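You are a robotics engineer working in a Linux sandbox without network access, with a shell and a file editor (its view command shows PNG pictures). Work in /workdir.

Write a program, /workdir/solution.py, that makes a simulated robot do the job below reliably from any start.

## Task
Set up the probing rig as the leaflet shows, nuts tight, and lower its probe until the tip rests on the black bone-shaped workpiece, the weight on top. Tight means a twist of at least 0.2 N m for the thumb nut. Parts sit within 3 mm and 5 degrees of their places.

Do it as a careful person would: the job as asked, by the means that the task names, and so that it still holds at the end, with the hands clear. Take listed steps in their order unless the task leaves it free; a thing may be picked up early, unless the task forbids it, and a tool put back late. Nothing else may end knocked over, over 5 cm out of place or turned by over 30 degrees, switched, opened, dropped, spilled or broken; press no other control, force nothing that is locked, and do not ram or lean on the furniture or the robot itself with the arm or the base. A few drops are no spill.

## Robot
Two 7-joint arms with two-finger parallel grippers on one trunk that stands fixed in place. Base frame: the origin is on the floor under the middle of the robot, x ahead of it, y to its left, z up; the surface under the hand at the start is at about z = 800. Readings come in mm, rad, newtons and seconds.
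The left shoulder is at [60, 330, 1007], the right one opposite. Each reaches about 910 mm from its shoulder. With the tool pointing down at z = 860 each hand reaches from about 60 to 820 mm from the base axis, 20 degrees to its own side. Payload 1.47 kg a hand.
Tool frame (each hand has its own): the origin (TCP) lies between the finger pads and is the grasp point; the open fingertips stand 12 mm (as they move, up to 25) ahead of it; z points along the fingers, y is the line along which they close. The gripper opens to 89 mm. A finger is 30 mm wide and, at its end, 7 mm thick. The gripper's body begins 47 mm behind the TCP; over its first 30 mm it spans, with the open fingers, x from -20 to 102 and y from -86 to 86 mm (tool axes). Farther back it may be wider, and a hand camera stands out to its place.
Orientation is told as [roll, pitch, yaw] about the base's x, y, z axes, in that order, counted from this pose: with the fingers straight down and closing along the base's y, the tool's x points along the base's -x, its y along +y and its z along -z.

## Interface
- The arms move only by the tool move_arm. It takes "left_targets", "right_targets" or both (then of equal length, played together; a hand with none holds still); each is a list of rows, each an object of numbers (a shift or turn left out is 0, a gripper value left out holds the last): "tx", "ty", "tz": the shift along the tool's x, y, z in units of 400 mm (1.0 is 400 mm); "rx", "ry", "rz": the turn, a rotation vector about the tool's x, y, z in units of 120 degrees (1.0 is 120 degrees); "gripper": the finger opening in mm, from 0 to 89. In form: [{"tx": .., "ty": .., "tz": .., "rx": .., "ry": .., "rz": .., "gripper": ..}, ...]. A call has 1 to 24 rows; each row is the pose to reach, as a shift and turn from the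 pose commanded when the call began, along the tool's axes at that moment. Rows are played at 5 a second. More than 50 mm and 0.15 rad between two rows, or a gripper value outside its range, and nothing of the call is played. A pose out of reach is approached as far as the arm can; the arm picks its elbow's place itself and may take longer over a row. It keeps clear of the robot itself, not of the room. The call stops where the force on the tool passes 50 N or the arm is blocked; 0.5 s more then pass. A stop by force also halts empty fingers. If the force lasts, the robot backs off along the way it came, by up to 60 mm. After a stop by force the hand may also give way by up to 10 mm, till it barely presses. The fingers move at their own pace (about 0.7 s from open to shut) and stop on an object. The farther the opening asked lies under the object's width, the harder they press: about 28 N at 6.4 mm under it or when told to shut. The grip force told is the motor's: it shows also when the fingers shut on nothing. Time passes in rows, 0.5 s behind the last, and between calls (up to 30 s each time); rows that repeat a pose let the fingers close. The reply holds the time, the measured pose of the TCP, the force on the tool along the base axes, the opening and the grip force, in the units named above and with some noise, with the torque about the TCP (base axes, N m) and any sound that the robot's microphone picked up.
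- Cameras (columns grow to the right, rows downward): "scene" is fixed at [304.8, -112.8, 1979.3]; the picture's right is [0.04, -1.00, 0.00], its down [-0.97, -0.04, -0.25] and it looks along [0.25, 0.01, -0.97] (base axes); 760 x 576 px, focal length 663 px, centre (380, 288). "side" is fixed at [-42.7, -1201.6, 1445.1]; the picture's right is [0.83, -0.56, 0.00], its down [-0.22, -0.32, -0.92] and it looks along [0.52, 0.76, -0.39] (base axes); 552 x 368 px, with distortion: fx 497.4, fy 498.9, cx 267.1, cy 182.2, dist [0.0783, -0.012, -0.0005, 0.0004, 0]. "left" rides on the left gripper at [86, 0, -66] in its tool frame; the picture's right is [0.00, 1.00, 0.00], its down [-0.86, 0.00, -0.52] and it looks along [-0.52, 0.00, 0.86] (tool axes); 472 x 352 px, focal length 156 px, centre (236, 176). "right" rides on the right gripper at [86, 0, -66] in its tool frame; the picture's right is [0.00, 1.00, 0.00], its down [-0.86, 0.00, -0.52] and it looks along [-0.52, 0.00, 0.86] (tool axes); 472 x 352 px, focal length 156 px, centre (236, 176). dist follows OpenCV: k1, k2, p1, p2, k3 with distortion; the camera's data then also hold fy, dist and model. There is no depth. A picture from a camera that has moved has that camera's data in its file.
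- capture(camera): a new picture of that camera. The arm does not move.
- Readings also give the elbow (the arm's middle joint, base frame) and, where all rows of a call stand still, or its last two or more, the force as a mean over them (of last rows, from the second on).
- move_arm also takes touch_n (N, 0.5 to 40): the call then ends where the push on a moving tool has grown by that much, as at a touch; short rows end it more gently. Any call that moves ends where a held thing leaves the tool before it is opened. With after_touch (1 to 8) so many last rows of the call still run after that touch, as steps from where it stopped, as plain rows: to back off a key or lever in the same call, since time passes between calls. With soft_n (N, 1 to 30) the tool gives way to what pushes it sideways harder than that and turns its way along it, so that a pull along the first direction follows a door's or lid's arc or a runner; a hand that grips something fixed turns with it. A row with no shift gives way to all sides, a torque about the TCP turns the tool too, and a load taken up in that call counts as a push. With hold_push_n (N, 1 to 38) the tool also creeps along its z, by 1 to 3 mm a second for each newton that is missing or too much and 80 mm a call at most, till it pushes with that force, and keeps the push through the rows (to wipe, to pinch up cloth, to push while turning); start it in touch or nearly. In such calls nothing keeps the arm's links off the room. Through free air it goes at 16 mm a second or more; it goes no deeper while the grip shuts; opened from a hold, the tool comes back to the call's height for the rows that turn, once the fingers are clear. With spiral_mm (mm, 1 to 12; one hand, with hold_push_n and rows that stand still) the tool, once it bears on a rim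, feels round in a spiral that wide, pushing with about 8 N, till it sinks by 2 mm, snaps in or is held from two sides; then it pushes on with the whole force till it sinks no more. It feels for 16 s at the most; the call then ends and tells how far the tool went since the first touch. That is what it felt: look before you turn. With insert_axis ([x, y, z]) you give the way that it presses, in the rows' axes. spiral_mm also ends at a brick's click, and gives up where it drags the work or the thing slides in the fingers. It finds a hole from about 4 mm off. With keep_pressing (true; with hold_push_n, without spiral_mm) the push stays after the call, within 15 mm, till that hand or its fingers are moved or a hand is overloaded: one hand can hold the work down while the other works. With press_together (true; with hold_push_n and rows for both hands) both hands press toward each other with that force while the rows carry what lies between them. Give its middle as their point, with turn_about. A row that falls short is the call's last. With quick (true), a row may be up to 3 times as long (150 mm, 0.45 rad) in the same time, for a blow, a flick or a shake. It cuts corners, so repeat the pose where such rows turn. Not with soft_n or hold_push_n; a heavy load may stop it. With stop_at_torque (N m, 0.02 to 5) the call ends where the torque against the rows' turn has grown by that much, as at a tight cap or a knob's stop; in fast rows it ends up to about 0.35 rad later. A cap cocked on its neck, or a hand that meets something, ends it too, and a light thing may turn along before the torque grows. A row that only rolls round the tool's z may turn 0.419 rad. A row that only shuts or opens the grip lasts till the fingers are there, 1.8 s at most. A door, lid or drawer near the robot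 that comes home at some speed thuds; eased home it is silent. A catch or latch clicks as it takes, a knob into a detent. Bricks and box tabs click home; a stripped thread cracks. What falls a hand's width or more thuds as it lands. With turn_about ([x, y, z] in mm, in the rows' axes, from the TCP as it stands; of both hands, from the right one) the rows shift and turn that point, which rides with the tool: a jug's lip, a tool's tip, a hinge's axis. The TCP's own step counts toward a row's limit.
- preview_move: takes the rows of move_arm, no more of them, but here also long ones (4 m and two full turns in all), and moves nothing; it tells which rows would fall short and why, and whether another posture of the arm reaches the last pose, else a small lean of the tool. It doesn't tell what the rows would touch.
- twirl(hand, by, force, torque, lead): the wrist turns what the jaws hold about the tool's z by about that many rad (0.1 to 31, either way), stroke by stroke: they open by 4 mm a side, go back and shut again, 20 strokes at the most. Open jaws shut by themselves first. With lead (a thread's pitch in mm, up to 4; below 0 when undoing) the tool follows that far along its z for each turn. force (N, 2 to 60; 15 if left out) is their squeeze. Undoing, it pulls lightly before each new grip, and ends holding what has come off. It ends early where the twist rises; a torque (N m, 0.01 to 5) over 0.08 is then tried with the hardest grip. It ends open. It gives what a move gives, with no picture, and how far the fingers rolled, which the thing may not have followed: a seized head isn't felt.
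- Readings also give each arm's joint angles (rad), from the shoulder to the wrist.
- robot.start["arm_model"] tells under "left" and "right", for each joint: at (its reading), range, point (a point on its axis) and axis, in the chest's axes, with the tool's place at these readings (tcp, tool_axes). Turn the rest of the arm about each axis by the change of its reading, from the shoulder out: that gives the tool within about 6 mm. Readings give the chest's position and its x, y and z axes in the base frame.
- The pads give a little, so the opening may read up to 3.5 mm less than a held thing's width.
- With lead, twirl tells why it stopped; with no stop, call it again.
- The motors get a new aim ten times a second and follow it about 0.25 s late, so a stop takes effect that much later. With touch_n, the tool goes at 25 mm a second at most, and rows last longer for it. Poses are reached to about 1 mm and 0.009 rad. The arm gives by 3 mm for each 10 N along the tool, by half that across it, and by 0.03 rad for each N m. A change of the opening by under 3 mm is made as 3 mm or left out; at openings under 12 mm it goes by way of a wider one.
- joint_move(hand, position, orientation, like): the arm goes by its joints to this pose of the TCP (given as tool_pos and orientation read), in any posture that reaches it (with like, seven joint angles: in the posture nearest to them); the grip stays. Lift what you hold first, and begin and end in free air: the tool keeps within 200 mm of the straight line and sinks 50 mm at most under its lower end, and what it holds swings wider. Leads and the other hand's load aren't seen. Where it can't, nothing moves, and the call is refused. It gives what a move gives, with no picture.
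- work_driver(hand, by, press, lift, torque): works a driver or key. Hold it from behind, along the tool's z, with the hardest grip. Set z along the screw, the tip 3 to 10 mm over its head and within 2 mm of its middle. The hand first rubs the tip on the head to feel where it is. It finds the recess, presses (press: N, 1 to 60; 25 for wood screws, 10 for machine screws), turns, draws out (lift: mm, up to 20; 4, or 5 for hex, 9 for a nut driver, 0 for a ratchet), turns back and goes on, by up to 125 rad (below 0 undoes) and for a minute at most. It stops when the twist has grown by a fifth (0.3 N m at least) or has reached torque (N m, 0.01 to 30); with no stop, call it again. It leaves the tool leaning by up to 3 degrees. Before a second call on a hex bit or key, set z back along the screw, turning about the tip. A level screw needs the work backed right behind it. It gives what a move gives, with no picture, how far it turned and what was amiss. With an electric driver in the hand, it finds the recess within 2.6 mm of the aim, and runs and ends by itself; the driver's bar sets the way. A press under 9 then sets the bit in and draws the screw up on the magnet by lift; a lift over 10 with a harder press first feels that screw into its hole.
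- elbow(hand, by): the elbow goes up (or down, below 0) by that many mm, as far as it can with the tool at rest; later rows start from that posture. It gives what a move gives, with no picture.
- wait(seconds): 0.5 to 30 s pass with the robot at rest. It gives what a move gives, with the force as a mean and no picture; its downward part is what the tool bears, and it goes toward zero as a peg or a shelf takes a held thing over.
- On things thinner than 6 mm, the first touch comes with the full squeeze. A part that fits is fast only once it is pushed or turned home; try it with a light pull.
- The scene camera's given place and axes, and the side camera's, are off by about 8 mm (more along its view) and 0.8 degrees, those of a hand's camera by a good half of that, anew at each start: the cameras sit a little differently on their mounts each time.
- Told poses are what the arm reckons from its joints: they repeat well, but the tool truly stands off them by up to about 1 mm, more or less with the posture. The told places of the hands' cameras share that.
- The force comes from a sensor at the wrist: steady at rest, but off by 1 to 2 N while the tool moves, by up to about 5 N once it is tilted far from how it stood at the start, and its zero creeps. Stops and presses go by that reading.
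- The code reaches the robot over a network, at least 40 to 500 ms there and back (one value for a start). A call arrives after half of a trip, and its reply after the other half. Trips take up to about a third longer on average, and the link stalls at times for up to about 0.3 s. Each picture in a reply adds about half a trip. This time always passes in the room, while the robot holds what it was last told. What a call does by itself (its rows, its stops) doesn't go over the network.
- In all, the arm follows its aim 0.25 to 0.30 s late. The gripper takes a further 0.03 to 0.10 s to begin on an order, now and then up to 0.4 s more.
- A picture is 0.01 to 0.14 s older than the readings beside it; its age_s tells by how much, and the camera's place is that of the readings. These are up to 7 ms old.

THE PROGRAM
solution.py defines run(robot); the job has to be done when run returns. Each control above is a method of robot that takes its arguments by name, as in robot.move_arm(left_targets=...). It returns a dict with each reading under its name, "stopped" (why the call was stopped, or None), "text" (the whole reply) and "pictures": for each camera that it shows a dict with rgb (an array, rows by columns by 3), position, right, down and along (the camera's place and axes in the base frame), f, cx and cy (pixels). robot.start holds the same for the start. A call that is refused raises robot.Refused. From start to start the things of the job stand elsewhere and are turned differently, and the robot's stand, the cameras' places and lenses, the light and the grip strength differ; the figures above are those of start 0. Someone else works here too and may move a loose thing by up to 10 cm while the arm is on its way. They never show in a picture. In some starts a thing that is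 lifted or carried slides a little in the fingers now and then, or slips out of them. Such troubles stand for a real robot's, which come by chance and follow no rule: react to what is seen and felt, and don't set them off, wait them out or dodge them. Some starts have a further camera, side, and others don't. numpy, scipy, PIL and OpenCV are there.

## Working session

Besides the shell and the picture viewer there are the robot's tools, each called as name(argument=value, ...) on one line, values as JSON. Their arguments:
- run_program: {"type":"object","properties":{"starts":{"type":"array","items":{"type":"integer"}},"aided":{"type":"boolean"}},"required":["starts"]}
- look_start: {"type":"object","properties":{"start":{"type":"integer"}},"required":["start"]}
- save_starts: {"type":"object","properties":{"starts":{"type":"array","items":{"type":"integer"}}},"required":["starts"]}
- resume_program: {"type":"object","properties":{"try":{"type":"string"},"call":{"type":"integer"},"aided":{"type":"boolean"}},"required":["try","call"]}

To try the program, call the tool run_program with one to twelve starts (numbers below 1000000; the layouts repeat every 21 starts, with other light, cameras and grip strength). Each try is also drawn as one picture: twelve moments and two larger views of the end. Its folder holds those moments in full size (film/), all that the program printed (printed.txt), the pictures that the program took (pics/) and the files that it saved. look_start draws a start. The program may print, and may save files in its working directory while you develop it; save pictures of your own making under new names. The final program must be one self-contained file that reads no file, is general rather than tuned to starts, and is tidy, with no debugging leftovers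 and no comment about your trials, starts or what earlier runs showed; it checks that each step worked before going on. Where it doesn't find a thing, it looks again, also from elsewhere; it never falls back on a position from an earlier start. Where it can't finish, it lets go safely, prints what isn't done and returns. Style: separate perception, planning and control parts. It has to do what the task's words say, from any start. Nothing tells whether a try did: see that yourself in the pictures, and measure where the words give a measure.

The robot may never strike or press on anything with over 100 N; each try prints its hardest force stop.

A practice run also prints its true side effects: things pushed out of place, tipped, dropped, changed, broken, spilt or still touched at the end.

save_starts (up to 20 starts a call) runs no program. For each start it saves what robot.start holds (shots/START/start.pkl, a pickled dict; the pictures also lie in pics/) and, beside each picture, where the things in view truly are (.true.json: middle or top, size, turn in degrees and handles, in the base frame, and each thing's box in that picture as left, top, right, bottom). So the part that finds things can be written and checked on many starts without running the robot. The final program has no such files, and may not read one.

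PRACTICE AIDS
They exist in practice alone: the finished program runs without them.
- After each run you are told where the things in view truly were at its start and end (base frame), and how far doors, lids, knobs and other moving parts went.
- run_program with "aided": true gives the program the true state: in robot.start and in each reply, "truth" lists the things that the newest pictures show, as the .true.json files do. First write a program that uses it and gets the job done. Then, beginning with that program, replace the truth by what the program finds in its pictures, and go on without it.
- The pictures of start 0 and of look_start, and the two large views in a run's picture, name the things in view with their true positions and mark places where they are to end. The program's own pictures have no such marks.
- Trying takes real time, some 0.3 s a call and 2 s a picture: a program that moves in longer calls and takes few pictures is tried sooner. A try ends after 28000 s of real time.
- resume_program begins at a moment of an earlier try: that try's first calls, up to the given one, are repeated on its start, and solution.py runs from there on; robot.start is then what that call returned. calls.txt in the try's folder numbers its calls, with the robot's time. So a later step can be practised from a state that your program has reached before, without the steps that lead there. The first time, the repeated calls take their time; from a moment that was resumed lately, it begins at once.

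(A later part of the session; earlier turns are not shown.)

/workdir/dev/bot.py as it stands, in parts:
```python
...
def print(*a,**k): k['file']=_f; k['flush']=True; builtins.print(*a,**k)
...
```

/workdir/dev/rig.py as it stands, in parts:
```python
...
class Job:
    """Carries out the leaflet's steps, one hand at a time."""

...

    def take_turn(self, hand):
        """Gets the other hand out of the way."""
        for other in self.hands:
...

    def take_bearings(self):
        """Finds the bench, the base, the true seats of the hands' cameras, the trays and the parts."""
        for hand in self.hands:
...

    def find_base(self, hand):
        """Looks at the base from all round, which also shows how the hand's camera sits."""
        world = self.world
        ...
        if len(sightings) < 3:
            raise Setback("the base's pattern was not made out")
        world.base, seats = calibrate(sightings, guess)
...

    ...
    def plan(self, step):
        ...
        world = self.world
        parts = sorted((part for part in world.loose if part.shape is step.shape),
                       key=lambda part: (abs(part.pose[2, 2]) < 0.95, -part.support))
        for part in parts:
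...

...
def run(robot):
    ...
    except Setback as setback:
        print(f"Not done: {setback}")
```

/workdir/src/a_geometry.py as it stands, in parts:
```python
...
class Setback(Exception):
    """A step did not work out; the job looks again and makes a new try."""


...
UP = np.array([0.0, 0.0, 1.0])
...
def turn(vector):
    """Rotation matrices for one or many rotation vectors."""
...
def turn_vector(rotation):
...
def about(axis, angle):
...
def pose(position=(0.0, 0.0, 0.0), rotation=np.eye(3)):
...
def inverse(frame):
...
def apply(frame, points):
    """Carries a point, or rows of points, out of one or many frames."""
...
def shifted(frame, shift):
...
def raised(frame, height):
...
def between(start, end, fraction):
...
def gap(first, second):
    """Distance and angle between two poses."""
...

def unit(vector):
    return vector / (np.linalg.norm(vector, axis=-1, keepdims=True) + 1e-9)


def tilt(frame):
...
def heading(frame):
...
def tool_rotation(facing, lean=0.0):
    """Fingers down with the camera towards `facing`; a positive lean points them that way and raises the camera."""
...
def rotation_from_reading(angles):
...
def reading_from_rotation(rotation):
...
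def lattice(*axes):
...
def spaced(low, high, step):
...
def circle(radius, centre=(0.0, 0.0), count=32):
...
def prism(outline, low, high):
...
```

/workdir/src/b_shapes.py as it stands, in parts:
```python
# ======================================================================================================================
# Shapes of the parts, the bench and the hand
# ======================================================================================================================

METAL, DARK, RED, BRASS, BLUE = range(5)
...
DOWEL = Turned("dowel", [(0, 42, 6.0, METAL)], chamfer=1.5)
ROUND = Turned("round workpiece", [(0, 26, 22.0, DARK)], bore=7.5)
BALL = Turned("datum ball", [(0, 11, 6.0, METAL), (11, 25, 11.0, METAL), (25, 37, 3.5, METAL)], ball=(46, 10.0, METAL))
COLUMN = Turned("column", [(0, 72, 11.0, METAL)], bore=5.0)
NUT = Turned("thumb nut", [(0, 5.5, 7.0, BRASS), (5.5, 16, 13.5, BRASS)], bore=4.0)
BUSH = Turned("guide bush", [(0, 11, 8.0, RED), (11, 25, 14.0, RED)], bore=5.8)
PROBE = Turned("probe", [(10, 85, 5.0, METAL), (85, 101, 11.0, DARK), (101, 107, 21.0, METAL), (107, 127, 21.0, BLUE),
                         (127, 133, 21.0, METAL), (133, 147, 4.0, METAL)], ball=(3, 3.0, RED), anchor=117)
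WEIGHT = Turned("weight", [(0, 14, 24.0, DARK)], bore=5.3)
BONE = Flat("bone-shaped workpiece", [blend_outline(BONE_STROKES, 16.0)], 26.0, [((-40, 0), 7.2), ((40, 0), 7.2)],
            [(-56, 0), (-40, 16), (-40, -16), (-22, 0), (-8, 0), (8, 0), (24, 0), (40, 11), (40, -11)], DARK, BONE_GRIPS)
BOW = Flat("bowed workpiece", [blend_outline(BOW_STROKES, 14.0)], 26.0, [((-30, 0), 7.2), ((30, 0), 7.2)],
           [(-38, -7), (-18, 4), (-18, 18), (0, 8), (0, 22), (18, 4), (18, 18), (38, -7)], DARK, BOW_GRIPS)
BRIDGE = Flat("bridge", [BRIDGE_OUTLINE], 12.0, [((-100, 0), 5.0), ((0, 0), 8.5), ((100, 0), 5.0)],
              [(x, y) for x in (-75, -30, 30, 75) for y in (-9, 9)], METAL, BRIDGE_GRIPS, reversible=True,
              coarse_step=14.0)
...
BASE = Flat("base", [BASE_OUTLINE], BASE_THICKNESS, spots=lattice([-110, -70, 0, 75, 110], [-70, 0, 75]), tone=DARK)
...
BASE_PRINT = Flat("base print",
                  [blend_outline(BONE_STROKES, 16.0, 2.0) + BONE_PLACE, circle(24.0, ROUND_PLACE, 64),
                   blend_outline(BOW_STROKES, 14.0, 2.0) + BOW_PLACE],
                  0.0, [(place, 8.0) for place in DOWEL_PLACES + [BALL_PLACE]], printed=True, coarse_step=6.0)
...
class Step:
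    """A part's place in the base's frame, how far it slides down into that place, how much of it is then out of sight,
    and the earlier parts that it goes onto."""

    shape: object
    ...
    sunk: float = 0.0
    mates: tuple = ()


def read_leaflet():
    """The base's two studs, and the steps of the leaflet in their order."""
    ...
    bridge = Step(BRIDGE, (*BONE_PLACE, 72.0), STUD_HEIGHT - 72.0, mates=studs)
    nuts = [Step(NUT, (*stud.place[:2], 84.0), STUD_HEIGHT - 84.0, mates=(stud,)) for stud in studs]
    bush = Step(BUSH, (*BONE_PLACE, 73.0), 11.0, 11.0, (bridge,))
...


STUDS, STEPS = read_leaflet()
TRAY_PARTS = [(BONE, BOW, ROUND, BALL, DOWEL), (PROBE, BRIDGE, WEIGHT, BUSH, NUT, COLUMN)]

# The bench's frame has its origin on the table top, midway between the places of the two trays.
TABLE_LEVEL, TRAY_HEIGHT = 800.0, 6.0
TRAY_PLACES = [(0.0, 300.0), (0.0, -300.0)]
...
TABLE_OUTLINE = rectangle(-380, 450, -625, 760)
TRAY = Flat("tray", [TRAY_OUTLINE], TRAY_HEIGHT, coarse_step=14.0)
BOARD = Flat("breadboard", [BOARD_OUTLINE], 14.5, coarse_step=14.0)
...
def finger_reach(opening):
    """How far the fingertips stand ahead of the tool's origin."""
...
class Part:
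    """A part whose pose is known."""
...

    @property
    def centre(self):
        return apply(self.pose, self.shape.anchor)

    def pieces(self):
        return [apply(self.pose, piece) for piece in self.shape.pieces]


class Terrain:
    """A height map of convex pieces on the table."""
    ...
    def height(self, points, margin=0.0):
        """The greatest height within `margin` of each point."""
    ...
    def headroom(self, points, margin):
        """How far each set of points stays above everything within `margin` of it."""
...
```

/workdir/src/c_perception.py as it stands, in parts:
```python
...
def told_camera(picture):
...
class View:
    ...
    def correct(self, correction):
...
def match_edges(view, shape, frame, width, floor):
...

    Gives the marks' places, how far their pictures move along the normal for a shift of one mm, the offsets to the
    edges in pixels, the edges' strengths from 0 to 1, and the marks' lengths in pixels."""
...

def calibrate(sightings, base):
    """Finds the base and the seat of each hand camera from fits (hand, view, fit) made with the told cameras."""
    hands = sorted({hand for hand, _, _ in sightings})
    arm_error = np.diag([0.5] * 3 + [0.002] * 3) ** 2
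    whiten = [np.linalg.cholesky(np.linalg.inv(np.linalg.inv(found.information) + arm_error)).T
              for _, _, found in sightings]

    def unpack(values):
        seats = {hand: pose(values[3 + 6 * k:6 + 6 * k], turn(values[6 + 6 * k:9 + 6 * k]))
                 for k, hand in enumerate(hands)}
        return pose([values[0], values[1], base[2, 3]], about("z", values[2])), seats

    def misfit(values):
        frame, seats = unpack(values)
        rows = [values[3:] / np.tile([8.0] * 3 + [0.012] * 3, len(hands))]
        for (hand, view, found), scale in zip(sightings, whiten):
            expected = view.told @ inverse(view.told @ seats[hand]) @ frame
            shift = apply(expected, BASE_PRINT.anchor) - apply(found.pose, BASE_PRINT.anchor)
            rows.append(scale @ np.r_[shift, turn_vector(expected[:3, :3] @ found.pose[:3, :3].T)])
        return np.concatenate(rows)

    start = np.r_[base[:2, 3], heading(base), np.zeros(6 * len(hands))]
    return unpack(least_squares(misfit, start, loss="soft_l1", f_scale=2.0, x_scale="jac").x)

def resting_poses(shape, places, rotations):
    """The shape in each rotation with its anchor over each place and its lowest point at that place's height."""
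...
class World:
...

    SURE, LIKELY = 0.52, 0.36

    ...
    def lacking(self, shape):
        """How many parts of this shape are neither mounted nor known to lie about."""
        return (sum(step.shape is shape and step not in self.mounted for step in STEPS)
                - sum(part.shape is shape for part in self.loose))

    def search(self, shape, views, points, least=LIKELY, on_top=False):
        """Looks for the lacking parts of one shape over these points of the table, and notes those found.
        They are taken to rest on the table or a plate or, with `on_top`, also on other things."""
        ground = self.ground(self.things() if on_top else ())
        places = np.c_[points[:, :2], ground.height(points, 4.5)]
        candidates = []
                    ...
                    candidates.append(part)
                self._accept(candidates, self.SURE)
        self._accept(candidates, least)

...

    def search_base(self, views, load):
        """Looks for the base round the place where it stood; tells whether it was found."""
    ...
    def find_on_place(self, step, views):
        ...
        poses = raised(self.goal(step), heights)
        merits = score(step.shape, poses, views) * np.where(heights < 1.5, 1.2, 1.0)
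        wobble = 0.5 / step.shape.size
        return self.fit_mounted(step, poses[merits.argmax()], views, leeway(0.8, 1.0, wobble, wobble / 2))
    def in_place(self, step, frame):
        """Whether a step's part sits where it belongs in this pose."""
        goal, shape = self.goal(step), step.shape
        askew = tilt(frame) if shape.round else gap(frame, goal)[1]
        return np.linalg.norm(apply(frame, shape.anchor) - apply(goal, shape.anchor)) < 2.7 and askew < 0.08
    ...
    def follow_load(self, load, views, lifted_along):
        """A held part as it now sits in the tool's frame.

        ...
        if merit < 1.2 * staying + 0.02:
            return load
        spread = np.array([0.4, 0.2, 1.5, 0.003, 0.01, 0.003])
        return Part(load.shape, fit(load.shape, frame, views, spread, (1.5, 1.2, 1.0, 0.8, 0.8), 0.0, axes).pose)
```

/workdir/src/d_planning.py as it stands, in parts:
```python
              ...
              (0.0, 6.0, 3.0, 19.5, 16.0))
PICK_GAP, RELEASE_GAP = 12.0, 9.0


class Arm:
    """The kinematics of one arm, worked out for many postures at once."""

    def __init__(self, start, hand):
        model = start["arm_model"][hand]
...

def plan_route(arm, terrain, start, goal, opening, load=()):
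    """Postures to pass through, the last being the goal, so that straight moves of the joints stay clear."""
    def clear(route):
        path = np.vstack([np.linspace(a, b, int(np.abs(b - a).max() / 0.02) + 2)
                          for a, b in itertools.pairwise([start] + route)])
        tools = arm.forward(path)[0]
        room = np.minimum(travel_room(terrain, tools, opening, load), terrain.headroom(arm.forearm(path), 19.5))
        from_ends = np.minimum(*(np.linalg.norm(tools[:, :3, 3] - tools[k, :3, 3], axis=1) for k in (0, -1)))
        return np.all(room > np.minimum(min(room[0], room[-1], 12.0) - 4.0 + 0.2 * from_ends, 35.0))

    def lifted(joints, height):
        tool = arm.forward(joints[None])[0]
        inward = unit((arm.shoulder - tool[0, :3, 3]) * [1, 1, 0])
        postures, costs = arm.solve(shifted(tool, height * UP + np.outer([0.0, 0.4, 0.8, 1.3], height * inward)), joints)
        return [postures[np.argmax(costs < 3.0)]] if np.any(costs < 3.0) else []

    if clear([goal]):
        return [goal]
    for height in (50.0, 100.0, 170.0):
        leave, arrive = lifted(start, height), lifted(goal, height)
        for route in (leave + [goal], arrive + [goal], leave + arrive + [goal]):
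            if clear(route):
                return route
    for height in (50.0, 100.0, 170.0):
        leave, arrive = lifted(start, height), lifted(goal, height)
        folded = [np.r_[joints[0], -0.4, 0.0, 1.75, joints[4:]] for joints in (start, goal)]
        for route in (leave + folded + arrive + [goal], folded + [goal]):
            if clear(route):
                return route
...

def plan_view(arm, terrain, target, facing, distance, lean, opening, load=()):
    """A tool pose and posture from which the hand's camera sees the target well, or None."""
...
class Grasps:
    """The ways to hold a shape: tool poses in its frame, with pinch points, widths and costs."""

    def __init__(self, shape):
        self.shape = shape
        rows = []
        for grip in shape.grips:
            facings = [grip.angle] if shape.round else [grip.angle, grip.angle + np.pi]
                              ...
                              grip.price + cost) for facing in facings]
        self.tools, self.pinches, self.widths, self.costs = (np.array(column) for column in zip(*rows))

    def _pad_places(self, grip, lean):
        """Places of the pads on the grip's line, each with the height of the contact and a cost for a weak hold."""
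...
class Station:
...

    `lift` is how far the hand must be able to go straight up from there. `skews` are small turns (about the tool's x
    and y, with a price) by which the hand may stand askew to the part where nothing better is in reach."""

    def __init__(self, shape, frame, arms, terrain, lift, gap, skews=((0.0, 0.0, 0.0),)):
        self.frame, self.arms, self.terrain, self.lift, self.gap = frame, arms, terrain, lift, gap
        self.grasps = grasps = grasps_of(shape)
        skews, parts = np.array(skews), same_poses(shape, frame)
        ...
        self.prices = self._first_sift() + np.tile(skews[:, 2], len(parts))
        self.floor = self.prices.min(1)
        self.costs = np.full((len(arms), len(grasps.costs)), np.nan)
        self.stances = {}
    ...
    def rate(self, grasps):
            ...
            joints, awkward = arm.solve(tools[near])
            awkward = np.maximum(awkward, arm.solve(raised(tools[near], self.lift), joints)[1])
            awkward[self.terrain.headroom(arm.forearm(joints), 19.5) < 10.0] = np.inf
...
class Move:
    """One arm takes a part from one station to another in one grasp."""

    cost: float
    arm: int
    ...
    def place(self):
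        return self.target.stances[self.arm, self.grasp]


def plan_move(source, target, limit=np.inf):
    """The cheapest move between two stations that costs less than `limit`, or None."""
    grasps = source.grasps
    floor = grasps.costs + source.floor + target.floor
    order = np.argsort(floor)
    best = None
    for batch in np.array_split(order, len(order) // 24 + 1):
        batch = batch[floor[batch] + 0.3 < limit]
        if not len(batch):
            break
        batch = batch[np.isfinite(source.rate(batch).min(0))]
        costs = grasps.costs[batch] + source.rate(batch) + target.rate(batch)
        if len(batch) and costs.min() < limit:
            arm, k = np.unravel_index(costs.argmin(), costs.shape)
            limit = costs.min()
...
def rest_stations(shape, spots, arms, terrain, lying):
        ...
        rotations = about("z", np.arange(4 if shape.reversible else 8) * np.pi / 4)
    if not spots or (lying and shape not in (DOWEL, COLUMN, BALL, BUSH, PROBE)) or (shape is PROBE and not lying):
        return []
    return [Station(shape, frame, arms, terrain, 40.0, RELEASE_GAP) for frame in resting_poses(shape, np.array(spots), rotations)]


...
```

```bash
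cd /workdir && cp -r src src_old_1 && python3 - <<'EOF'
import re
def sub(path, old, new, count=1):
    s=open(path).read()
    assert old in s, (path, old)
    open(path,'w').write(s.replace(old,new,count))

# ---- geometry
sub('src/a_geometry.py','''    """A step did not work out; the job looks again and makes a new try."""
''','''    """Something did not work out; the job looks again, at `spot` if one is given, and makes a new try."""

    def __init__(self, reason, spot=None):
        super().__init__(reason)
        self.spot = spot
''')
sub('src/a_geometry.py','''def unit(vector):''','''def apart(first, second):
    """Distance between points as seen from above."""
    return np.linalg.norm((first - second)[..., :2], axis=-1)


def unit(vector):''')

# ---- shapes
sub('src/b_shapes.py','''    """A part's place in the base's frame, how far it slides down into that place, how much of it is then out of sight,
    and the earlier parts that it goes onto."""
''','''    """A part's place in the base's frame, how far it goes down into that place, how much of it is then out of sight,
    the earlier parts that it goes onto, and how much of its way down it has to be screwed."""
''')
sub('src/b_shapes.py','''    mates: tuple = ()

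''','''    mates: tuple = ()
    thread: float = 0.0

''')
sub('src/b_shapes.py','STUD_HEIGHT - 84.0, mates=(stud,)) for','STUD_HEIGHT - 84.0, mates=(stud,), thread=7.5) for')
sub('src/b_shapes.py','''(PROBE, BRIDGE, WEIGHT, BUSH, NUT, COLUMN)]
''','''(PROBE, BRIDGE, WEIGHT, BUSH, NUT, COLUMN)]
PART_SHAPES = (BONE, BOW, PROBE, BRIDGE, ROUND, WEIGHT, BUSH, NUT, COLUMN, BALL, DOWEL)
THREAD_PITCH, TIGHT = 1.25, 0.2
''')
sub('src/b_shapes.py','''    def pieces(self):
        return [apply(self.pose, piece) for piece in self.shape.pieces]
''','''    @property
    def skin(self):
        return apply(self.pose, self.shape.skin)

    def pieces(self):
        return [apply(self.pose, piece) for piece in self.shape.pieces]
''')

# ---- perception
P='src/c_perception.py'
sub(P,'''                self._accept(candidates, self.SURE)
''','''                self._accept(candidates, max(least, self.SURE))
''')
sub(P,'''    def search(self, shape, views, points, least=LIKELY, on_top=False):''','''    def doubtful(self):
        """The loose parts that were seen only from afar, and either not clearly or not standing upright."""
        return [part for part in self.loose if not part.examined and (part.support < self.SURE or tilt(part.pose) > 0.05)]

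    def in_the_way(self, step):
        """The loose parts that lie where a step's part is to go."""
        footprint = Terrain(0.0, Part(step.shape, self.goal(step)).pieces())
        return [part for part in self.loose if footprint.height(part.skin, 3.0).max() > 0.0]

    def review(self, step, views, spot, reach):
        """Finds anew what lies within reach of a spot, at a time when the given step is due."""
        if apart(self.base[:3, 3], spot) < reach + BASE.size and not self.follow_base(views):
            self.search_base(views)
        for part in [part for part in self.loose if apart(part.centre, spot) < reach]:
            if not self.follow_part(part, views):
                self.loose.remove(part)
        on_place = None
        if step not in self.mounted and self.lacking(step.shape) and apart(self.goal(step)[:3, 3], spot) < reach:
            on_place = self.find_on_place(step, views)
        points = spot + lattice(*[spaced(-reach, reach, 4.0)] * 2, [0.0])
        for shape in PART_SHAPES:
            rival = on_place.support + 0.1 if on_place and shape is step.shape else 0.0
            self.search(shape, views, points[apart(points, spot) <= reach], max(self.LIKELY, rival))
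        if on_place and on_place.support > self.PRESENT and self.lacking(step.shape):
            self.loose.append(Part(step.shape, on_place.pose, examined=True))
        for part in self.loose:
            part.examined |= apart(part.centre, spot) < 40.0
            if step not in self.mounted and part.shape is step.shape and self.in_place(step, part.pose):
                self.loose = [other for other in self.loose if other is not part]
                self.mounted[step] = inverse(self.base) @ part.pose

    def search(self, shape, views, points, least=LIKELY, on_top=False):''')
sub(P,'SURE, LIKELY = 0.52, 0.36','SURE, LIKELY, PRESENT = 0.52, 0.36, 0.3')
sub(P,'''        ground = self.ground(self.things() if on_top else ())
''','''        if not self.lacking(shape):
            return
        ground = self.ground(self.things() if on_top else ())
''')
sub(P,'''    def search_base(self, views, load):''','''    def search_base(self, views, load=None):''')
sub(P,'''        merits = score(step.shape, poses, views) * np.where(heights < 1.5, 1.2, 1.0)
''','''        merits = score(step.shape, poses, views) * np.where(heights < step.thread + 1.5, 1.1, 1.0)
''')
sub(P,'''        """Whether a step's part sits where it belongs in this pose."""
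        goal, shape = self.goal(step), step.shape
''','''        """Whether a step's part sits where it belongs in this pose or, if it is screwed, anywhere on its thread."""
        goal, shape = self.goal(step), step.shape
        goal = raised(goal, np.clip(frame[2, 3] - goal[2, 3], 0.0, step.thread))
''')
sub(P,'''        """A held part as it now sits in the tool's frame.''','''        """The pose in which a held part now sits in the tool's frame.''')
sub(P,'''            return load
        spread''','''            return load.pose
        spread''')
sub(P,'''        return Part(load.shape, fit(load.shape, frame, views, spread, (1.5, 1.2, 1.0, 0.8, 0.8), 0.0, axes).pose)''','''        return fit(load.shape, frame, views, spread, (1.5, 1.2, 1.0, 0.8, 0.8), 0.0, axes).pose


''')

# ---- planning
D='src/d_planning.py'
sub(D,'''# ======================================================================================================================


# A price''','''# ======================================================================================================================

# A price''')
sub(D,'''PICK_GAP, RELEASE_GAP = 12.0, 9.0
''','''PICK_GAP, RELEASE_GAP = 12.0, 9.0

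# Small turns about the tool's x and y, with a price, by which the hand may stand askew where nothing better is in reach.
SQUARE = [(0.0, 0.0, 0.0)]
PICK_SKEWS = SQUARE + [(side * angle, 0.0, 0.7 + 8.0 * angle) for side in (-1, 1) for angle in (0.05, 0.1, 0.2, 0.4, 0.6)]
NUT_SKEWS = SQUARE + [(*(angle * way), 40.0 * angle) for angle in (0.025, 0.05) for way in circle(1.0, count=8)]
''')
s=open(D).read()
a=s.index('def plan_route'); b=s.index('def plan_view')
s=s[:a]+'''def plan_route(arm, terrain, start, goal, opening, load=()):
    """Postures to pass through, the last being the goal, so that straight moves of the joints stay clear."""
    def clear(route, wanted):
        path = np.vstack([np.linspace(a, b, int(np.abs(b - a).max() / 0.02) + 2)
                          for a, b in itertools.pairwise([start] + route)])
        tools = arm.forward(path)[0]
        room = np.minimum(travel_room(terrain, tools, opening, load), terrain.headroom(arm.forearm(path), 19.5))
        from_ends = np.minimum(*(np.linalg.norm(tools[:, :3, 3] - tools[k, :3, 3], axis=1) for k in (0, -1)))
        return np.all(room > np.minimum(min(room[0], room[-1], 12.0) - 4.0 + 0.2 * from_ends, wanted))

    @functools.cache
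    def lifted(end, height):
        joints = (start, goal)[end]
        tool = arm.forward(joints[None])[0]
        inward = unit((arm.shoulder - tool[0, :3, 3]) * [1, 1, 0])
        postures, costs = arm.solve(shifted(tool, height * UP + np.outer([0.0, 0.4, 0.8, 1.3], height * inward)), joints)
        return [postures[np.argmax(costs < 3.0)]] if height and np.any(costs < 3.0) else []

    folded = [np.r_[joints[0], -0.4, 0.0, 1.75, joints[4:]] for joints in (start, goal)]
    heights = sorted(itertools.product((0.0, 50.0, 100.0, 170.0, 250.0), repeat=2), key=sum)
    for wanted, middle, (leave, arrive) in itertools.product((35.0, 15.0), ([], folded), heights):
        route = lifted(0, leave) + middle + lifted(1, arrive) + [goal]
        if clear(route, wanted):
            return route
    raise Setback("there is no clear way for the arm")


'''+s[b:]
open(D,'w').write(s)
sub(D,'''    """The ways to hold a shape: tool poses in its frame, with pinch points, widths and costs."""

    def __init__(self, shape):
        self.shape = shape
        rows = []
''','''    """The ways to hold a shape: tool poses in its frame, with pinch points, widths and costs."""

    def __init__(self, shape):
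        self.shape = shape
        rows = []
''')
sub(D,'''(np.array(column) for column in zip(*rows))
''','''(np.array(column) for column in zip(*rows))
        self.axial = (self.tools[:, 2, 2] < -0.999) & (apart(self.tools[:, :3, 3], np.zeros(3)) < 0.5)
''')
sub(D,'''    `lift` is how far the hand must be able to go straight up from there. `skews` are small turns (about the tool's x
    and y, with a price) by which the hand may stand askew to the part where nothing better is in reach."""

    def __init__(self, shape, frame, arms, terrain, lift, gap, skews=((0.0, 0.0, 0.0),)):
        self.frame, self.arms, self.terrain, self.lift, self.gap = frame, arms, terrain, lift, gap
''','''    `depth` is how far the part has to go straight up to be free, and `gap` how much wider than the part the fingers
    open. `axial` allows only grasps from which the part can be screwed; tool poses near `shunned` ones cost more."""

    def __init__(self, shape, frame, arms, terrain, depth, gap, skews=SQUARE, axial=False, shunned=()):
        self.frame, self.arms, self.terrain, self.depth, self.gap = frame, arms, terrain, depth, gap
''')
sub(D,'''        self.floor = self.prices.min(1)
''','''        self.prices[axial & ~grasps.axial] = np.inf
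        for tool in shunned:
            self.prices += 1.5 * ((np.linalg.norm(self.tools[..., :3, 3] - tool[:3, 3], axis=-1) < 15.0)
                                  & (np.sum(self.tools[..., :3, :3] * tool[:3, :3], (-1, -2)) > 2.8))
        self.floor = self.prices.min(1)
''')
sub(D,'raised(tools[near], self.lift), joints)','raised(tools[near], max(self.depth + 8.0, 30.0)), joints)')
sub(D,'''    """One arm takes a part from one station to another in one grasp."""

    cost: float''','''    """One arm takes a part from one station to another in one grasp."""

    cost: float''')
sub(D,'''        return self.target.stances[self.arm, self.grasp]

''','''        return self.target.stances[self.arm, self.grasp]

    @property
    def width(self):
        return self.source.grasps.widths[self.grasp]

    @property
    def hold(self):
        """The part's pose in the tool's frame."""
        return inverse(self.source.grasps.tools[self.grasp])

    def placing(self, frame, hold):
        """The tool's pose that sets the part, held as it now is, in a new frame of the target."""
        askew = self.hold @ inverse(self.place.part) @ self.place.tool
        return frame @ inverse(self.target.frame) @ self.place.part @ inverse(hold) @ askew

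''')
sub(D,'''    if not spots or (lying and shape not in (DOWEL, COLUMN, BALL, BUSH, PROBE)) or (shape is PROBE and not lying):
        return []
    return [Station(shape, frame, arms, terrain, 40.0, RELEASE_GAP) for frame in resting_poses(shape, np.array(spots), rotations)]
''','''    if not spots or (lying and shape not in (DOWEL, COLUMN, BALL, BUSH, NUT, PROBE)) or (shape is PROBE and not lying):
        return []
    return [Station(shape, frame, arms, terrain, 0.0, RELEASE_GAP) for frame in resting_poses(shape, np.array(spots), rotations)]
''')
s=open(D).read().rstrip()+'''


class Planner:
    """Chooses which part to take next, with which arm and how."""

    def __init__(self, world, arms):
        self.world, self.arms, self.shunned = world, arms, []

    def next_move(self, step):
        """A part and a move that bring the step nearer, and whether the move ends in the step's place."""
        world = self.world
        in_the_way = world.in_the_way(step)
        for other in in_the_way:
            if other.shape is not step.shape and (move := self._aside(other)):
                return other, move, False
        parts = sorted((part for part in world.loose if part.shape is step.shape),
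                       key=lambda part: (part not in in_the_way, abs(part.pose[2, 2]) < 0.95, -part.support))
        for part in parts:
            if way := self._towards(step, part, world.terrain(part)):
                return part, *way
        for part, other in itertools.product(parts, world.loose):
            nearness = min(apart(other.centre, point) for point in (part.centre, world.goal(step)[:3, 3]))
            if (other is not part and nearness < part.shape.size + other.shape.size + 90.0
                    and self._towards(step, part, world.terrain(part, other)) and (move := self._aside(other))):
                return other, move, False
        raise Setback(f"there is no way to take the {step.shape.name}", parts[0].centre)

    def cut_short(self, move):
        """The move changed so that the held part goes to a rest on the table, or else back to where it came from."""
        shape = move.source.grasps.shape
        rests = self._rests(Part(shape, move.source.frame), self.world.terrain())
        for lying in (False, True):
            costs = {rest: rest.rate(np.array([move.grasp]))[move.arm, 0] for rest in rests(lying)}
            if costs and np.isfinite(min(costs.values())):
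                return Move(move.cost, move.arm, move.grasp, move.source, min(costs, key=costs.get))
        return Move(move.cost, move.arm, move.grasp, move.source, move.source)

    def screwing(self, step):
        """A move on the spot that tells how to hold a step's nut on its seat."""
        seat = self._goal(step, self.world.terrain(step))
        move = plan_move(seat, seat)
        if move is None:
            raise Setback(f"there is no way to turn the {step.shape.name}")
        return move

    def _towards(self, step, part, terrain):
        goal, rests = self._goal(step, terrain), self._rests(part, terrain)
        for source in self._sources(part, terrain):
            if move := plan_transfer(source, goal, rests):
                return move, move.target is goal
        return None

    def _aside(self, part):
        terrain = self.world.terrain(part)
        rests = self._rests(part, terrain)
        for source, lying in itertools.product(self._sources(part, terrain), (False, True)):
            if moves := [move for rest in rests(lying) if (move := plan_move(source, rest))]:
                return min(moves, key=lambda move: move.cost)
        return None

    def _sources(self, part, terrain):
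        depth = max(0.0, -terrain.headroom(part.skin, 9.0))
        for skews in (SQUARE, PICK_SKEWS):
            yield Station(part.shape, part.pose, self.arms, terrain, depth, PICK_GAP, skews, shunned=self.shunned)

    def _goal(self, step, terrain):
        return Station(step.shape, self.world.goal(step), self.arms, terrain, step.stroke, RELEASE_GAP,
                       NUT_SKEWS if step.thread else SQUARE, step.thread > 0.0, self.shunned)

    def _rests(self, part, terrain):
        spots = functools.cache(lambda: free_spots(self.world.bench, terrain, self.arms, part.centre, part.shape.size))
        return functools.cache(lambda lying: rest_stations(part.shape, spots(), self.arms, terrain, lying))


'''
open(D,'w').write(s)
EOF
cat > src/e_control.py <<'EOF'
# ======================================================================================================================
# Control
# ======================================================================================================================

ROLL_RANGE, NUT_OPENING = 2.6, 38.0
SIDEWAYS_GIVE = 0.15


class Hand:
    """One arm with its gripper and camera; `load` is the part that it holds, told in the tool's frame."""

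    def __init__(self, robot, name):
        self.robot, self.name, self.reply = robot, name, robot.start
        self.arm = Arm(robot.start, name)
        self.aim = self.tool
        self.mount = inverse(self.tool) @ told_camera(robot.start["pictures"][name])
        self.seat = np.eye(4)
        self.load, self.load_width = None, 0.0
        self.rest = pose([300.0, np.sign(self.arm.shoulder[1]) * 480.0, 1080.0], tool_rotation(0.0))

    def read(self, quantity):
        return np.array(self.reply[f"{self.name}_{quantity}"], float)

    @property
    def tool(self):
        return pose(self.read("tool_pos"), rotation_from_reading(self.read("orientation")))

    @property
    def joints(self):
        return self.read("joint angles")

    @property
    def opening(self):
        return float(self.read("width"))

    @property
    def load_skin(self):
        return self.load.skin[::3] if self.load else ()

    def call(self, control, aim, **arguments):
        """Makes a call, keeping track of the commanded pose and the load; tells why the call stopped early, if it did."""
        self.reply = getattr(self.robot, control)(**arguments)
        stopped = self.reply["stopped"]
        distance, angle = gap(aim, self.tool)
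        self.aim = self.tool if stopped or distance > 2.5 or angle > 0.025 else aim
        if self.load and (self.opening < self.load_width - 5.0 or "left the tool" in str(stopped)):
            load, self.load = self.load, None
            self.wait(1.5)
            if self.opening > 3.0:
                self.load, self.load_width = load, self.opening
            raise Setback(f"the {load.shape.name} slipped", apply(self.tool, load.centre))
        return stopped

    def play(self, poses, opening=None, **options):
        rows = []
        for step in inverse(self.aim) @ np.array(poses):
            values = np.r_[step[:3, 3] / 400.0, turn_vector(step[:3, :3]) / np.radians(120.0)]
            rows.append(dict(zip(("tx", "ty", "tz", "rx", "ry", "rz"), values.tolist())))
            if opening is not None:
                rows[-1]["gripper"] = float(np.clip(opening, 0.0, 89.0))
        return self.call("move_arm", poses[-1], **{f"{self.name}_targets": rows}, **options)

    def wait(self, seconds=0.5):
        self.call("wait", self.aim, seconds=seconds)

    def grip(self, opening):
        self.play([self.aim] * 2, opening)

    def line(self, target, step=25.0, **options):
        """Moves straight to a pose, in rows of about `step` mm."""
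        distance, angle = gap(self.aim, target)
        count = int(np.clip(np.ceil(max(distance / step, angle / 0.1)), 1, 24))
        return self.play(between(self.aim, target, np.arange(1, count + 1) / count), **options)

    def feel(self, target, force=4.0, step=2.0):
        """Moves straight to a pose until something resists; tells whether something did."""
        legs = int(gap(self.aim, target)[0] // (24 * step)) + 1
        return any(self.line(leg, step, touch_n=force) for leg in between(self.aim, target, np.arange(1, legs + 1) / legs))

    def glide(self, target, force=8.0):
        """Moves straight to a pose through what should be free air."""
        if self.feel(target, force, 5.0):
            raise Setback("the hand met something on its way")

    def roll(self, angle, shift=np.zeros(3), step=0.3, **options):
        """Turns about the tool's own axis, with a small shift on the way."""
        count = int(abs(angle) / step) + 1
        shares = np.arange(1, count + 1) / count
        return self.play(shifted(self.aim @ pose(np.zeros(3), about("z", shares * angle)), np.outer(shares, shift)), **options)

    def swing(self, joints, tool=None):
        """Goes by the joints to a posture, in as many legs as the arm takes."""
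        tool = self.arm.forward(joints[None])[0][0] if tool is None else tool
        change = np.abs(joints - self.joints).max()
        if change < 2.0:
            try:
                if self.call("joint_move", tool, hand=self.name, position=tool[:3, 3].tolist(),
                             orientation=reading_from_rotation(tool[:3, :3]).tolist(), like=joints.tolist()):
                    raise Setback("the arm was stopped on its way", self.tool[:3, 3])
                return
            except self.robot.Refused:
                if change < 0.4:
                    raise
        self.swing((self.joints + joints) / 2)
        if np.abs(joints - self.joints).max() > 0.9 * change:
            raise Setback("the arm did not take the posture that it was to")
        self.swing(joints, tool)

    def travel(self, terrain, tool, joints):
        """Goes through free air to a pose in the given posture."""
        for posture in plan_route(self.arm, terrain, self.joints, joints, self.opening, self.load_skin)[:-1]:
            self.swing(posture)
        self.swing(joints, tool)

    def hover(self, terrain, stance, height):
        """Travels to a place at least so far over a stance."""
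        self.travel(terrain, *plan_perch(self.arm, terrain, stance.tool, stance.joints, height, self.opening, self.load_skin))

    def rise(self, terrain, height):
        """Goes straight up by `height`, and on until the arm is free to travel."""
        start, joints = self.aim, self.joints
        if height > 1.0:
            self.glide(raised(start, height), 12.0)
        perch = plan_perch(self.arm, terrain, start, joints, height, self.opening, self.load_skin)[0]
        if gap(self.aim, perch)[0] > 3.0:
            self.glide(perch, 12.0)

    def park(self, terrain):
        if gap(self.tool, self.rest)[0] > 20.0:
            self.travel(terrain, self.rest, self.arm.solve(self.rest[None])[0][0])

    def look(self):
        self.wait()
        picture = self.robot.capture(camera=self.name)["pictures"][self.name]
        return View(picture, self.tool @ self.mount, self.seat, self.tool, self.opening)

    def look_from(self, terrain, target, vantages):
        """Views of a point from each (turn from straight ahead, distance, lean) that the arm can get to."""
        views = []
        for turned, distance, lean in vantages:
            facing = np.arctan2(*(target - self.arm.shoulder)[1::-1]) + turned
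            vantage = plan_view(self.arm, terrain, target, facing, distance, lean, self.opening, self.load_skin)
            if vantage is not None:
                self.travel(terrain, *vantage)
                views.append(self.look())
        return views

    def lift_to_clear(self, tool, top):
        """How far over this pose the tool has to be for the fingers to pass over the height `top`."""
        return max(0.0, top + 6.0 - apply(tool, hand_skin(round(self.opening))[0])[:, 2].min())

    def take(self, load, width):
        """Shuts the fingers on a part that is this wide between them; tells how wide they stand if they missed it."""
        opening = self.opening
        self.grip(0.0)
        if width - 5.0 < self.opening < width + 3.0:
            self.load, self.load_width = load, self.opening
            return None
        missed = self.opening
        self.grip(opening)
        return missed

    def let_go(self):
        """Opens the fingers and takes them up past the part that they held."""
        top = apply(self.tool, self.load.skin)[:, 2].max()
        self.load = None
        self.grip(self.opening + 2.5 + RELEASE_GAP)
        self.glide(raised(self.aim, self.lift_to_clear(self.tool, top)))

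    def set_down(self):
        """Lowers the load onto whatever is under it, and lets it go."""
        lowest = apply(self.tool, self.load.skin)[:, 2].min()
        self.feel(raised(self.aim, min(-3.0, TABLE_LEVEL - lowest - 10.0)), 2.5, 1.5)
        self.let_go()

    def slide_home(self, target, stroke):
        """Lowers the load until it bottoms, feeling round for the opening where it lands on a rim."""
        def short():
            return self.tool[2, 3] - target[2, 3]

        for _ in range(3):
            self.feel(raised(self.aim, target[2, 3] - 3.5 - self.aim[2, 3]))
            before = short()
            if before < 2.5:
                return
            self.play([self.aim] * 2, hold_push_n=10.0, spiral_mm=4.0, insert_axis=(target[:3, :3].T @ -UP).tolist())
            self.line(raised(self.aim, 4.0))
            self.aim = self.tool
            self.feel(raised(self.aim, -6.0))
            if before - short() < 1.5:
                break
        if short() > min(stroke - 3.0, 10.0):
            raise Setback(f"the {self.load.shape.name} did not go home")

    def screw(self, angle):
        """Turns a gripped nut along its thread; tells whether it came to a stop."""
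        return self.roll(angle, -angle / (2 * np.pi) * THREAD_PITCH * UP, stop_at_torque=0.12)

    def run_down(self, seat, thread):
        """Turns the nut between the open fingers down to its seat, stroke by stroke; `seat` is the tool's place there."""
        sink = ROLL_RANGE / np.pi * THREAD_PITCH
        for _ in range(int(thread / sink) + 3):
            self.roll(-ROLL_RANGE - self.joints[6], seat + sink * UP - self.aim[:3, 3], 0.4)
            self.grip(0.0)
            if abs(self.opening - 2 * NUT.radius) > 5.0:
                self.grip(NUT_OPENING)
                raise Setback("the fingers did not close on the nut")
            stopped = self.screw(2 * ROLL_RANGE)
            self.grip(NUT_OPENING)
            if stopped:
                return

    def wring(self, top):
        """Presses the shut fingertips on a nut's top and turns, which gives more twist than their grip on its rim does.

        `top` is the tool's place when they touch the seated nut. Gives the twist that the nut bore."""
        self.roll(-self.joints[6], top + 10.0 * UP - self.aim[:3, 3], 0.4)
        self.wait()
        idle_force, idle_torque = self.read("contact_force"), self.read("wrist_torque")
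        if not self.feel(raised(self.aim, -14.0)) or self.tool[2, 3] - top[2] > 3.0:
            raise Setback("the nut is not on its seat")
        self.play([self.aim] * 10, hold_push_n=38.0)
        twist = 0.0
        for _ in range(5):
            pushed = (self.read("contact_force") - idle_force) * [1.0, 1.0, 0.0]
            self.roll(0.12, SIDEWAYS_GIVE * pushed, 0.07, hold_push_n=38.0)
            twist = max(twist, (idle_torque - self.read("wrist_torque")) @ self.tool[:3, 2])
        self.line(raised(self.aim, 26.0), 5.0)
        return twist


EOF
cat > src/f_job.py <<'EOF'
# ======================================================================================================================
# The job
# ======================================================================================================================

# Vantages are (turn from straight ahead, distance, lean); sights are points in the bench's frame, on its left side.
BASE_VANTAGES = [(0.0, 260.0, 0.3), (-2.2, 190.0, 0.0), (-1.2, 190.0, 0.5), (0.0, 190.0, 0.0), (1.2, 190.0, 0.5),
                 (2.2, 190.0, 0.0)]
WIDE_VANTAGES = [(-2.0, 190.0, 0.1), (-0.8, 190.0, 0.4), (0.0, 220.0, 0.0), (0.8, 190.0, 0.4), (2.0, 190.0, 0.1)]
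CLOSE_VANTAGES = [(-1.3, 135.0, 0.25), (0.0, 135.0, 0.1), (1.3, 135.0, 0.25)]
TRAY_SIGHTS = [(-110, 190), (-10, 190), (85, 190), (85, 330), (-10, 330), (-110, 330), (-110, 470), (-10, 470), (85, 470)]
OUTER_SIGHTS = [(40, 560), (-130, 580), (-270, 500), (-270, 340), (-270, 180), (-270, 30), (-130, 30), (10, 30), (140, 60)]
MOST_SETBACKS, MOST_ACTIONS = 9, 45


class Job:
    """Carries out the leaflet's steps, one hand at a time."""

    def __init__(self, robot):
        self.robot = robot
        self.troubles = (Setback, robot.Refused)
        self.hands = [Hand(robot, "left"), Hand(robot, "right")]
        self.hand = self.hands[0]
        self.world = self.planner = self.move = None
        self.tightened = []

    def take_turn(self, hand):
        """Gets the other hand out of the way."""
        for other in self.hands:
            if other is not hand:
                other.park(self.world.terrain())
        self.hand = hand
        return hand

    # Looking

    def take_bearings(self):
        """Finds the bench, the base, the true seats of the hands' cameras, the trays and the parts."""
        for overview in self.overviews():
            try:
                self.world = World(overview)
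                for side, hand in enumerate(self.hands):
                    self.survey_side(side, self.find_base(self.take_turn(hand)))
            except self.troubles as trouble:
                print(f"Looking again: {trouble}")
                continue
            self.world.unexplored = []
            self.planner = Planner(self.world, [hand.arm for hand in self.hands])
            return
        raise Setback("the bench and the base were not made out")

    def overviews(self):
        """Views of the whole bench: from the scene camera, then from each hand held high."""
        unknown = Terrain(TABLE_LEVEL + 170.0, [])
        for looker in (None, *self.hands, None):
            for hand in self.hands:
                hand.park(unknown)
            if looker:
                looker.look_from(unknown, np.array([560.0, 0.0, TABLE_LEVEL]), [(0.0, 430.0, 0.3)])
            camera = looker.name if looker else "scene"
            picture = self.robot.capture(camera=camera)["pictures"][camera]
            yield View(picture, told_camera(picture))

    def find_base(self, hand):
        """Looks at the base from all round, which also shows how the hand's camera sits."""
        world = self.world
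        hand.seat = np.eye(4)
        views = hand.look_from(world.terrain(), world.base[:3, 3], BASE_VANTAGES)
        if len(views) < 3:
            raise Setback("the base is out of reach")
        first = find_print(views[0], world.base, 35.0, np.radians([-3.0, 0.0, 3.0, 177.0, 180.0, 183.0]))
        guess = pose([*first.pose[:2, 3], world.base[2, 3]], about("z", heading(first.pose)))
        fits = [first] + [find_print(view, guess, 25.0, np.zeros(1)) for view in views[1:]]
        sightings = [(view, found) for view, found in zip(views, fits) if found.support > 0.3]
        if len(sightings) < 3:
            raise Setback("the base's pattern was not made out")
        world.base, hand.seat = calibrate(sightings, guess)
        for view in views:
            view.correct(hand.seat)
        return views

    def look_over(self, side, sights):
        terrain, views = self.world.terrain(), []
        for k, (x, y) in enumerate(sights):
            target = apply(self.world.bench, [x, (1 - 2 * side) * y, 10.0])
            views += self.hands[side].look_from(terrain, target, [(1.0 if k % 2 else -1.0, 180.0, 0.1)])
        return views

    def survey_side(self, side, views):
        """Finds one tray and the parts that belong on it."""
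        world = self.world
        views = views + self.look_over(side, TRAY_SIGHTS)
        world.trays[side] = find_plate(TRAY, views, world.bench @ pose([*TRAY_PLACES[side], 0.0]), 70.0, 0.15)
        if side == 0:
            world.bench = find_plate(BOARD, views, world.bench, 45.0, 0.05)
        points = apply(world.bench, lattice(np.arange(-200.0, 150.0, 4.0), (1 - 2 * side) * np.arange(60.0, 600.0, 4.0), [0.0]))
        points = points[world.ground().height(points) < TABLE_LEVEL + 10.0]
        for shape in TRAY_PARTS[side]:
            world.search(shape, views, points)

    def look_round(self, spot, vantages):
        """Views of a spot by the nearer hand, and by the other if those are too few."""
        views = []
        for hand in sorted(self.hands, key=lambda hand: apart(hand.arm.shoulder, spot) - 60.0 * (hand is self.hand)):
            if len(views) < 3:
                views += self.take_turn(hand).look_from(self.world.terrain(), spot, vantages)
        if not views:
            raise Setback("a place cannot be looked at")
        return views

    def examine(self, step, part):
        """Finds a doubtful part anew in close views."""
        part.examined = True
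        views = self.look_round(part.centre, CLOSE_VANTAGES)
        self.world.loose.remove(part)
        self.world.review(step, views, part.centre, 35.0)

    def sweep(self, step):
        """Searches the whole table for a step's part, at last also taking faint signs and parts that lie on others."""
        world = self.world
        world.unexplored = [apply(world.bench, prism(TABLE_OUTLINE, 0.0, 85.0))]
        self.hand.rise(world.terrain(), 0.0)
        sides = []
        for side, hand in enumerate(self.hands):
            self.take_turn(hand)
            points = lattice(np.arange(-370.0, 200.0, 4.0), (1 - 2 * side) * np.arange(-40.0, 640.0, 4.0), [0.0])
            sides.append((self.look_over(side, TRAY_SIGHTS + OUTER_SIGHTS), apply(world.bench, points)))
        world.unexplored = []
        for (least, on_top), (views, points) in itertools.product(
                [(World.SURE, False), (World.LIKELY, False), (World.LIKELY, True), (0.26, False)], sides):
            if not world.at_hand(step.shape):
                world.search(step.shape, views, points, least, on_top)
        if not world.at_hand(step.shape):
            raise Setback(f"the {step.shape.name} was not found", world.goal(step)[:3, 3])

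    # Handling

    def pick(self, hand, part, move):
        """Takes a part, after two looks on the way down have shown that it is where it was."""
        world = self.world
        relative = inverse(part.pose) @ move.pick.tool
        hand.grip(move.width + PICK_GAP)
        over = hand.lift_to_clear(move.pick.tool, part.skin[:, 2].max())
        hand.hover(world.terrain(), move.pick, over + 35.0)
        views = []
        for _ in range(2):
            views.append(hand.look())
            if not world.follow_part(part, views):
                world.loose.remove(part)
                raise Setback(f"the {part.shape.name} is not where it was", part.centre)
            for other in world.gone(views) if len(views) == 1 else ():
                other.support = 0.0
                raise Setback(f"the {other.shape.name} is not where it was", other.centre)
            hand.glide(raised(part.pose @ relative, over))
        tool = part.pose @ relative
        touched = hand.feel(tool) and hand.tool[2, 3] - tool[2, 3] > 2.5
        world.loose.remove(part)
        load = Part(part.shape, shifted(move.hold, (inverse(hand.tool) @ tool)[:3, 3] * [1.0, 0.0, 1.0]))
        missed = move.width if touched else hand.take(load, move.width)
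        if missed is not None:
            self.planner.shunned.append(move.pick.tool)
            world.decoys += [part] * (missed < 3.0)
            raise Setback(f"the fingers did not get hold of the {part.shape.name}", part.centre)
        hand.rise(world.terrain(), max(20.0, move.source.depth + 8.0))

    def carry(self, hand, move):
        """Brings the load over its target and checks how it sits in the fingers; gives the views taken on the way down."""
        hand.hover(self.world.terrain(), move.place, move.target.depth + 45.0)
        views = [hand.look()]
        hand.glide(raised(move.place.tool, move.target.depth + 20.0))
        views.append(hand.look())
        hand.load.pose = self.world.follow_load(hand.load, views, move.pick.tool[2, :3])
        return views

    def put_down(self, hand, move):
        world, shape = self.world, hand.load.shape
        self.carry(hand, move)
        tool = move.placing(move.target.frame, hand.load.pose)
        hand.glide(raised(tool, move.target.depth + 12.0))
        hand.feel(raised(tool, -4.0), 2.5, 1.5)
        world.loose.append(Part(shape, settled(shape, hand.tool @ hand.load.pose, world.ground()), examined=True))
        hand.let_go()
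        hand.rise(world.terrain(), 20.0)

    def mount(self, hand, move, step):
        """Sets the load in its place, and looks whether it stays there."""
        world = self.world
        views = self.carry(hand, move)
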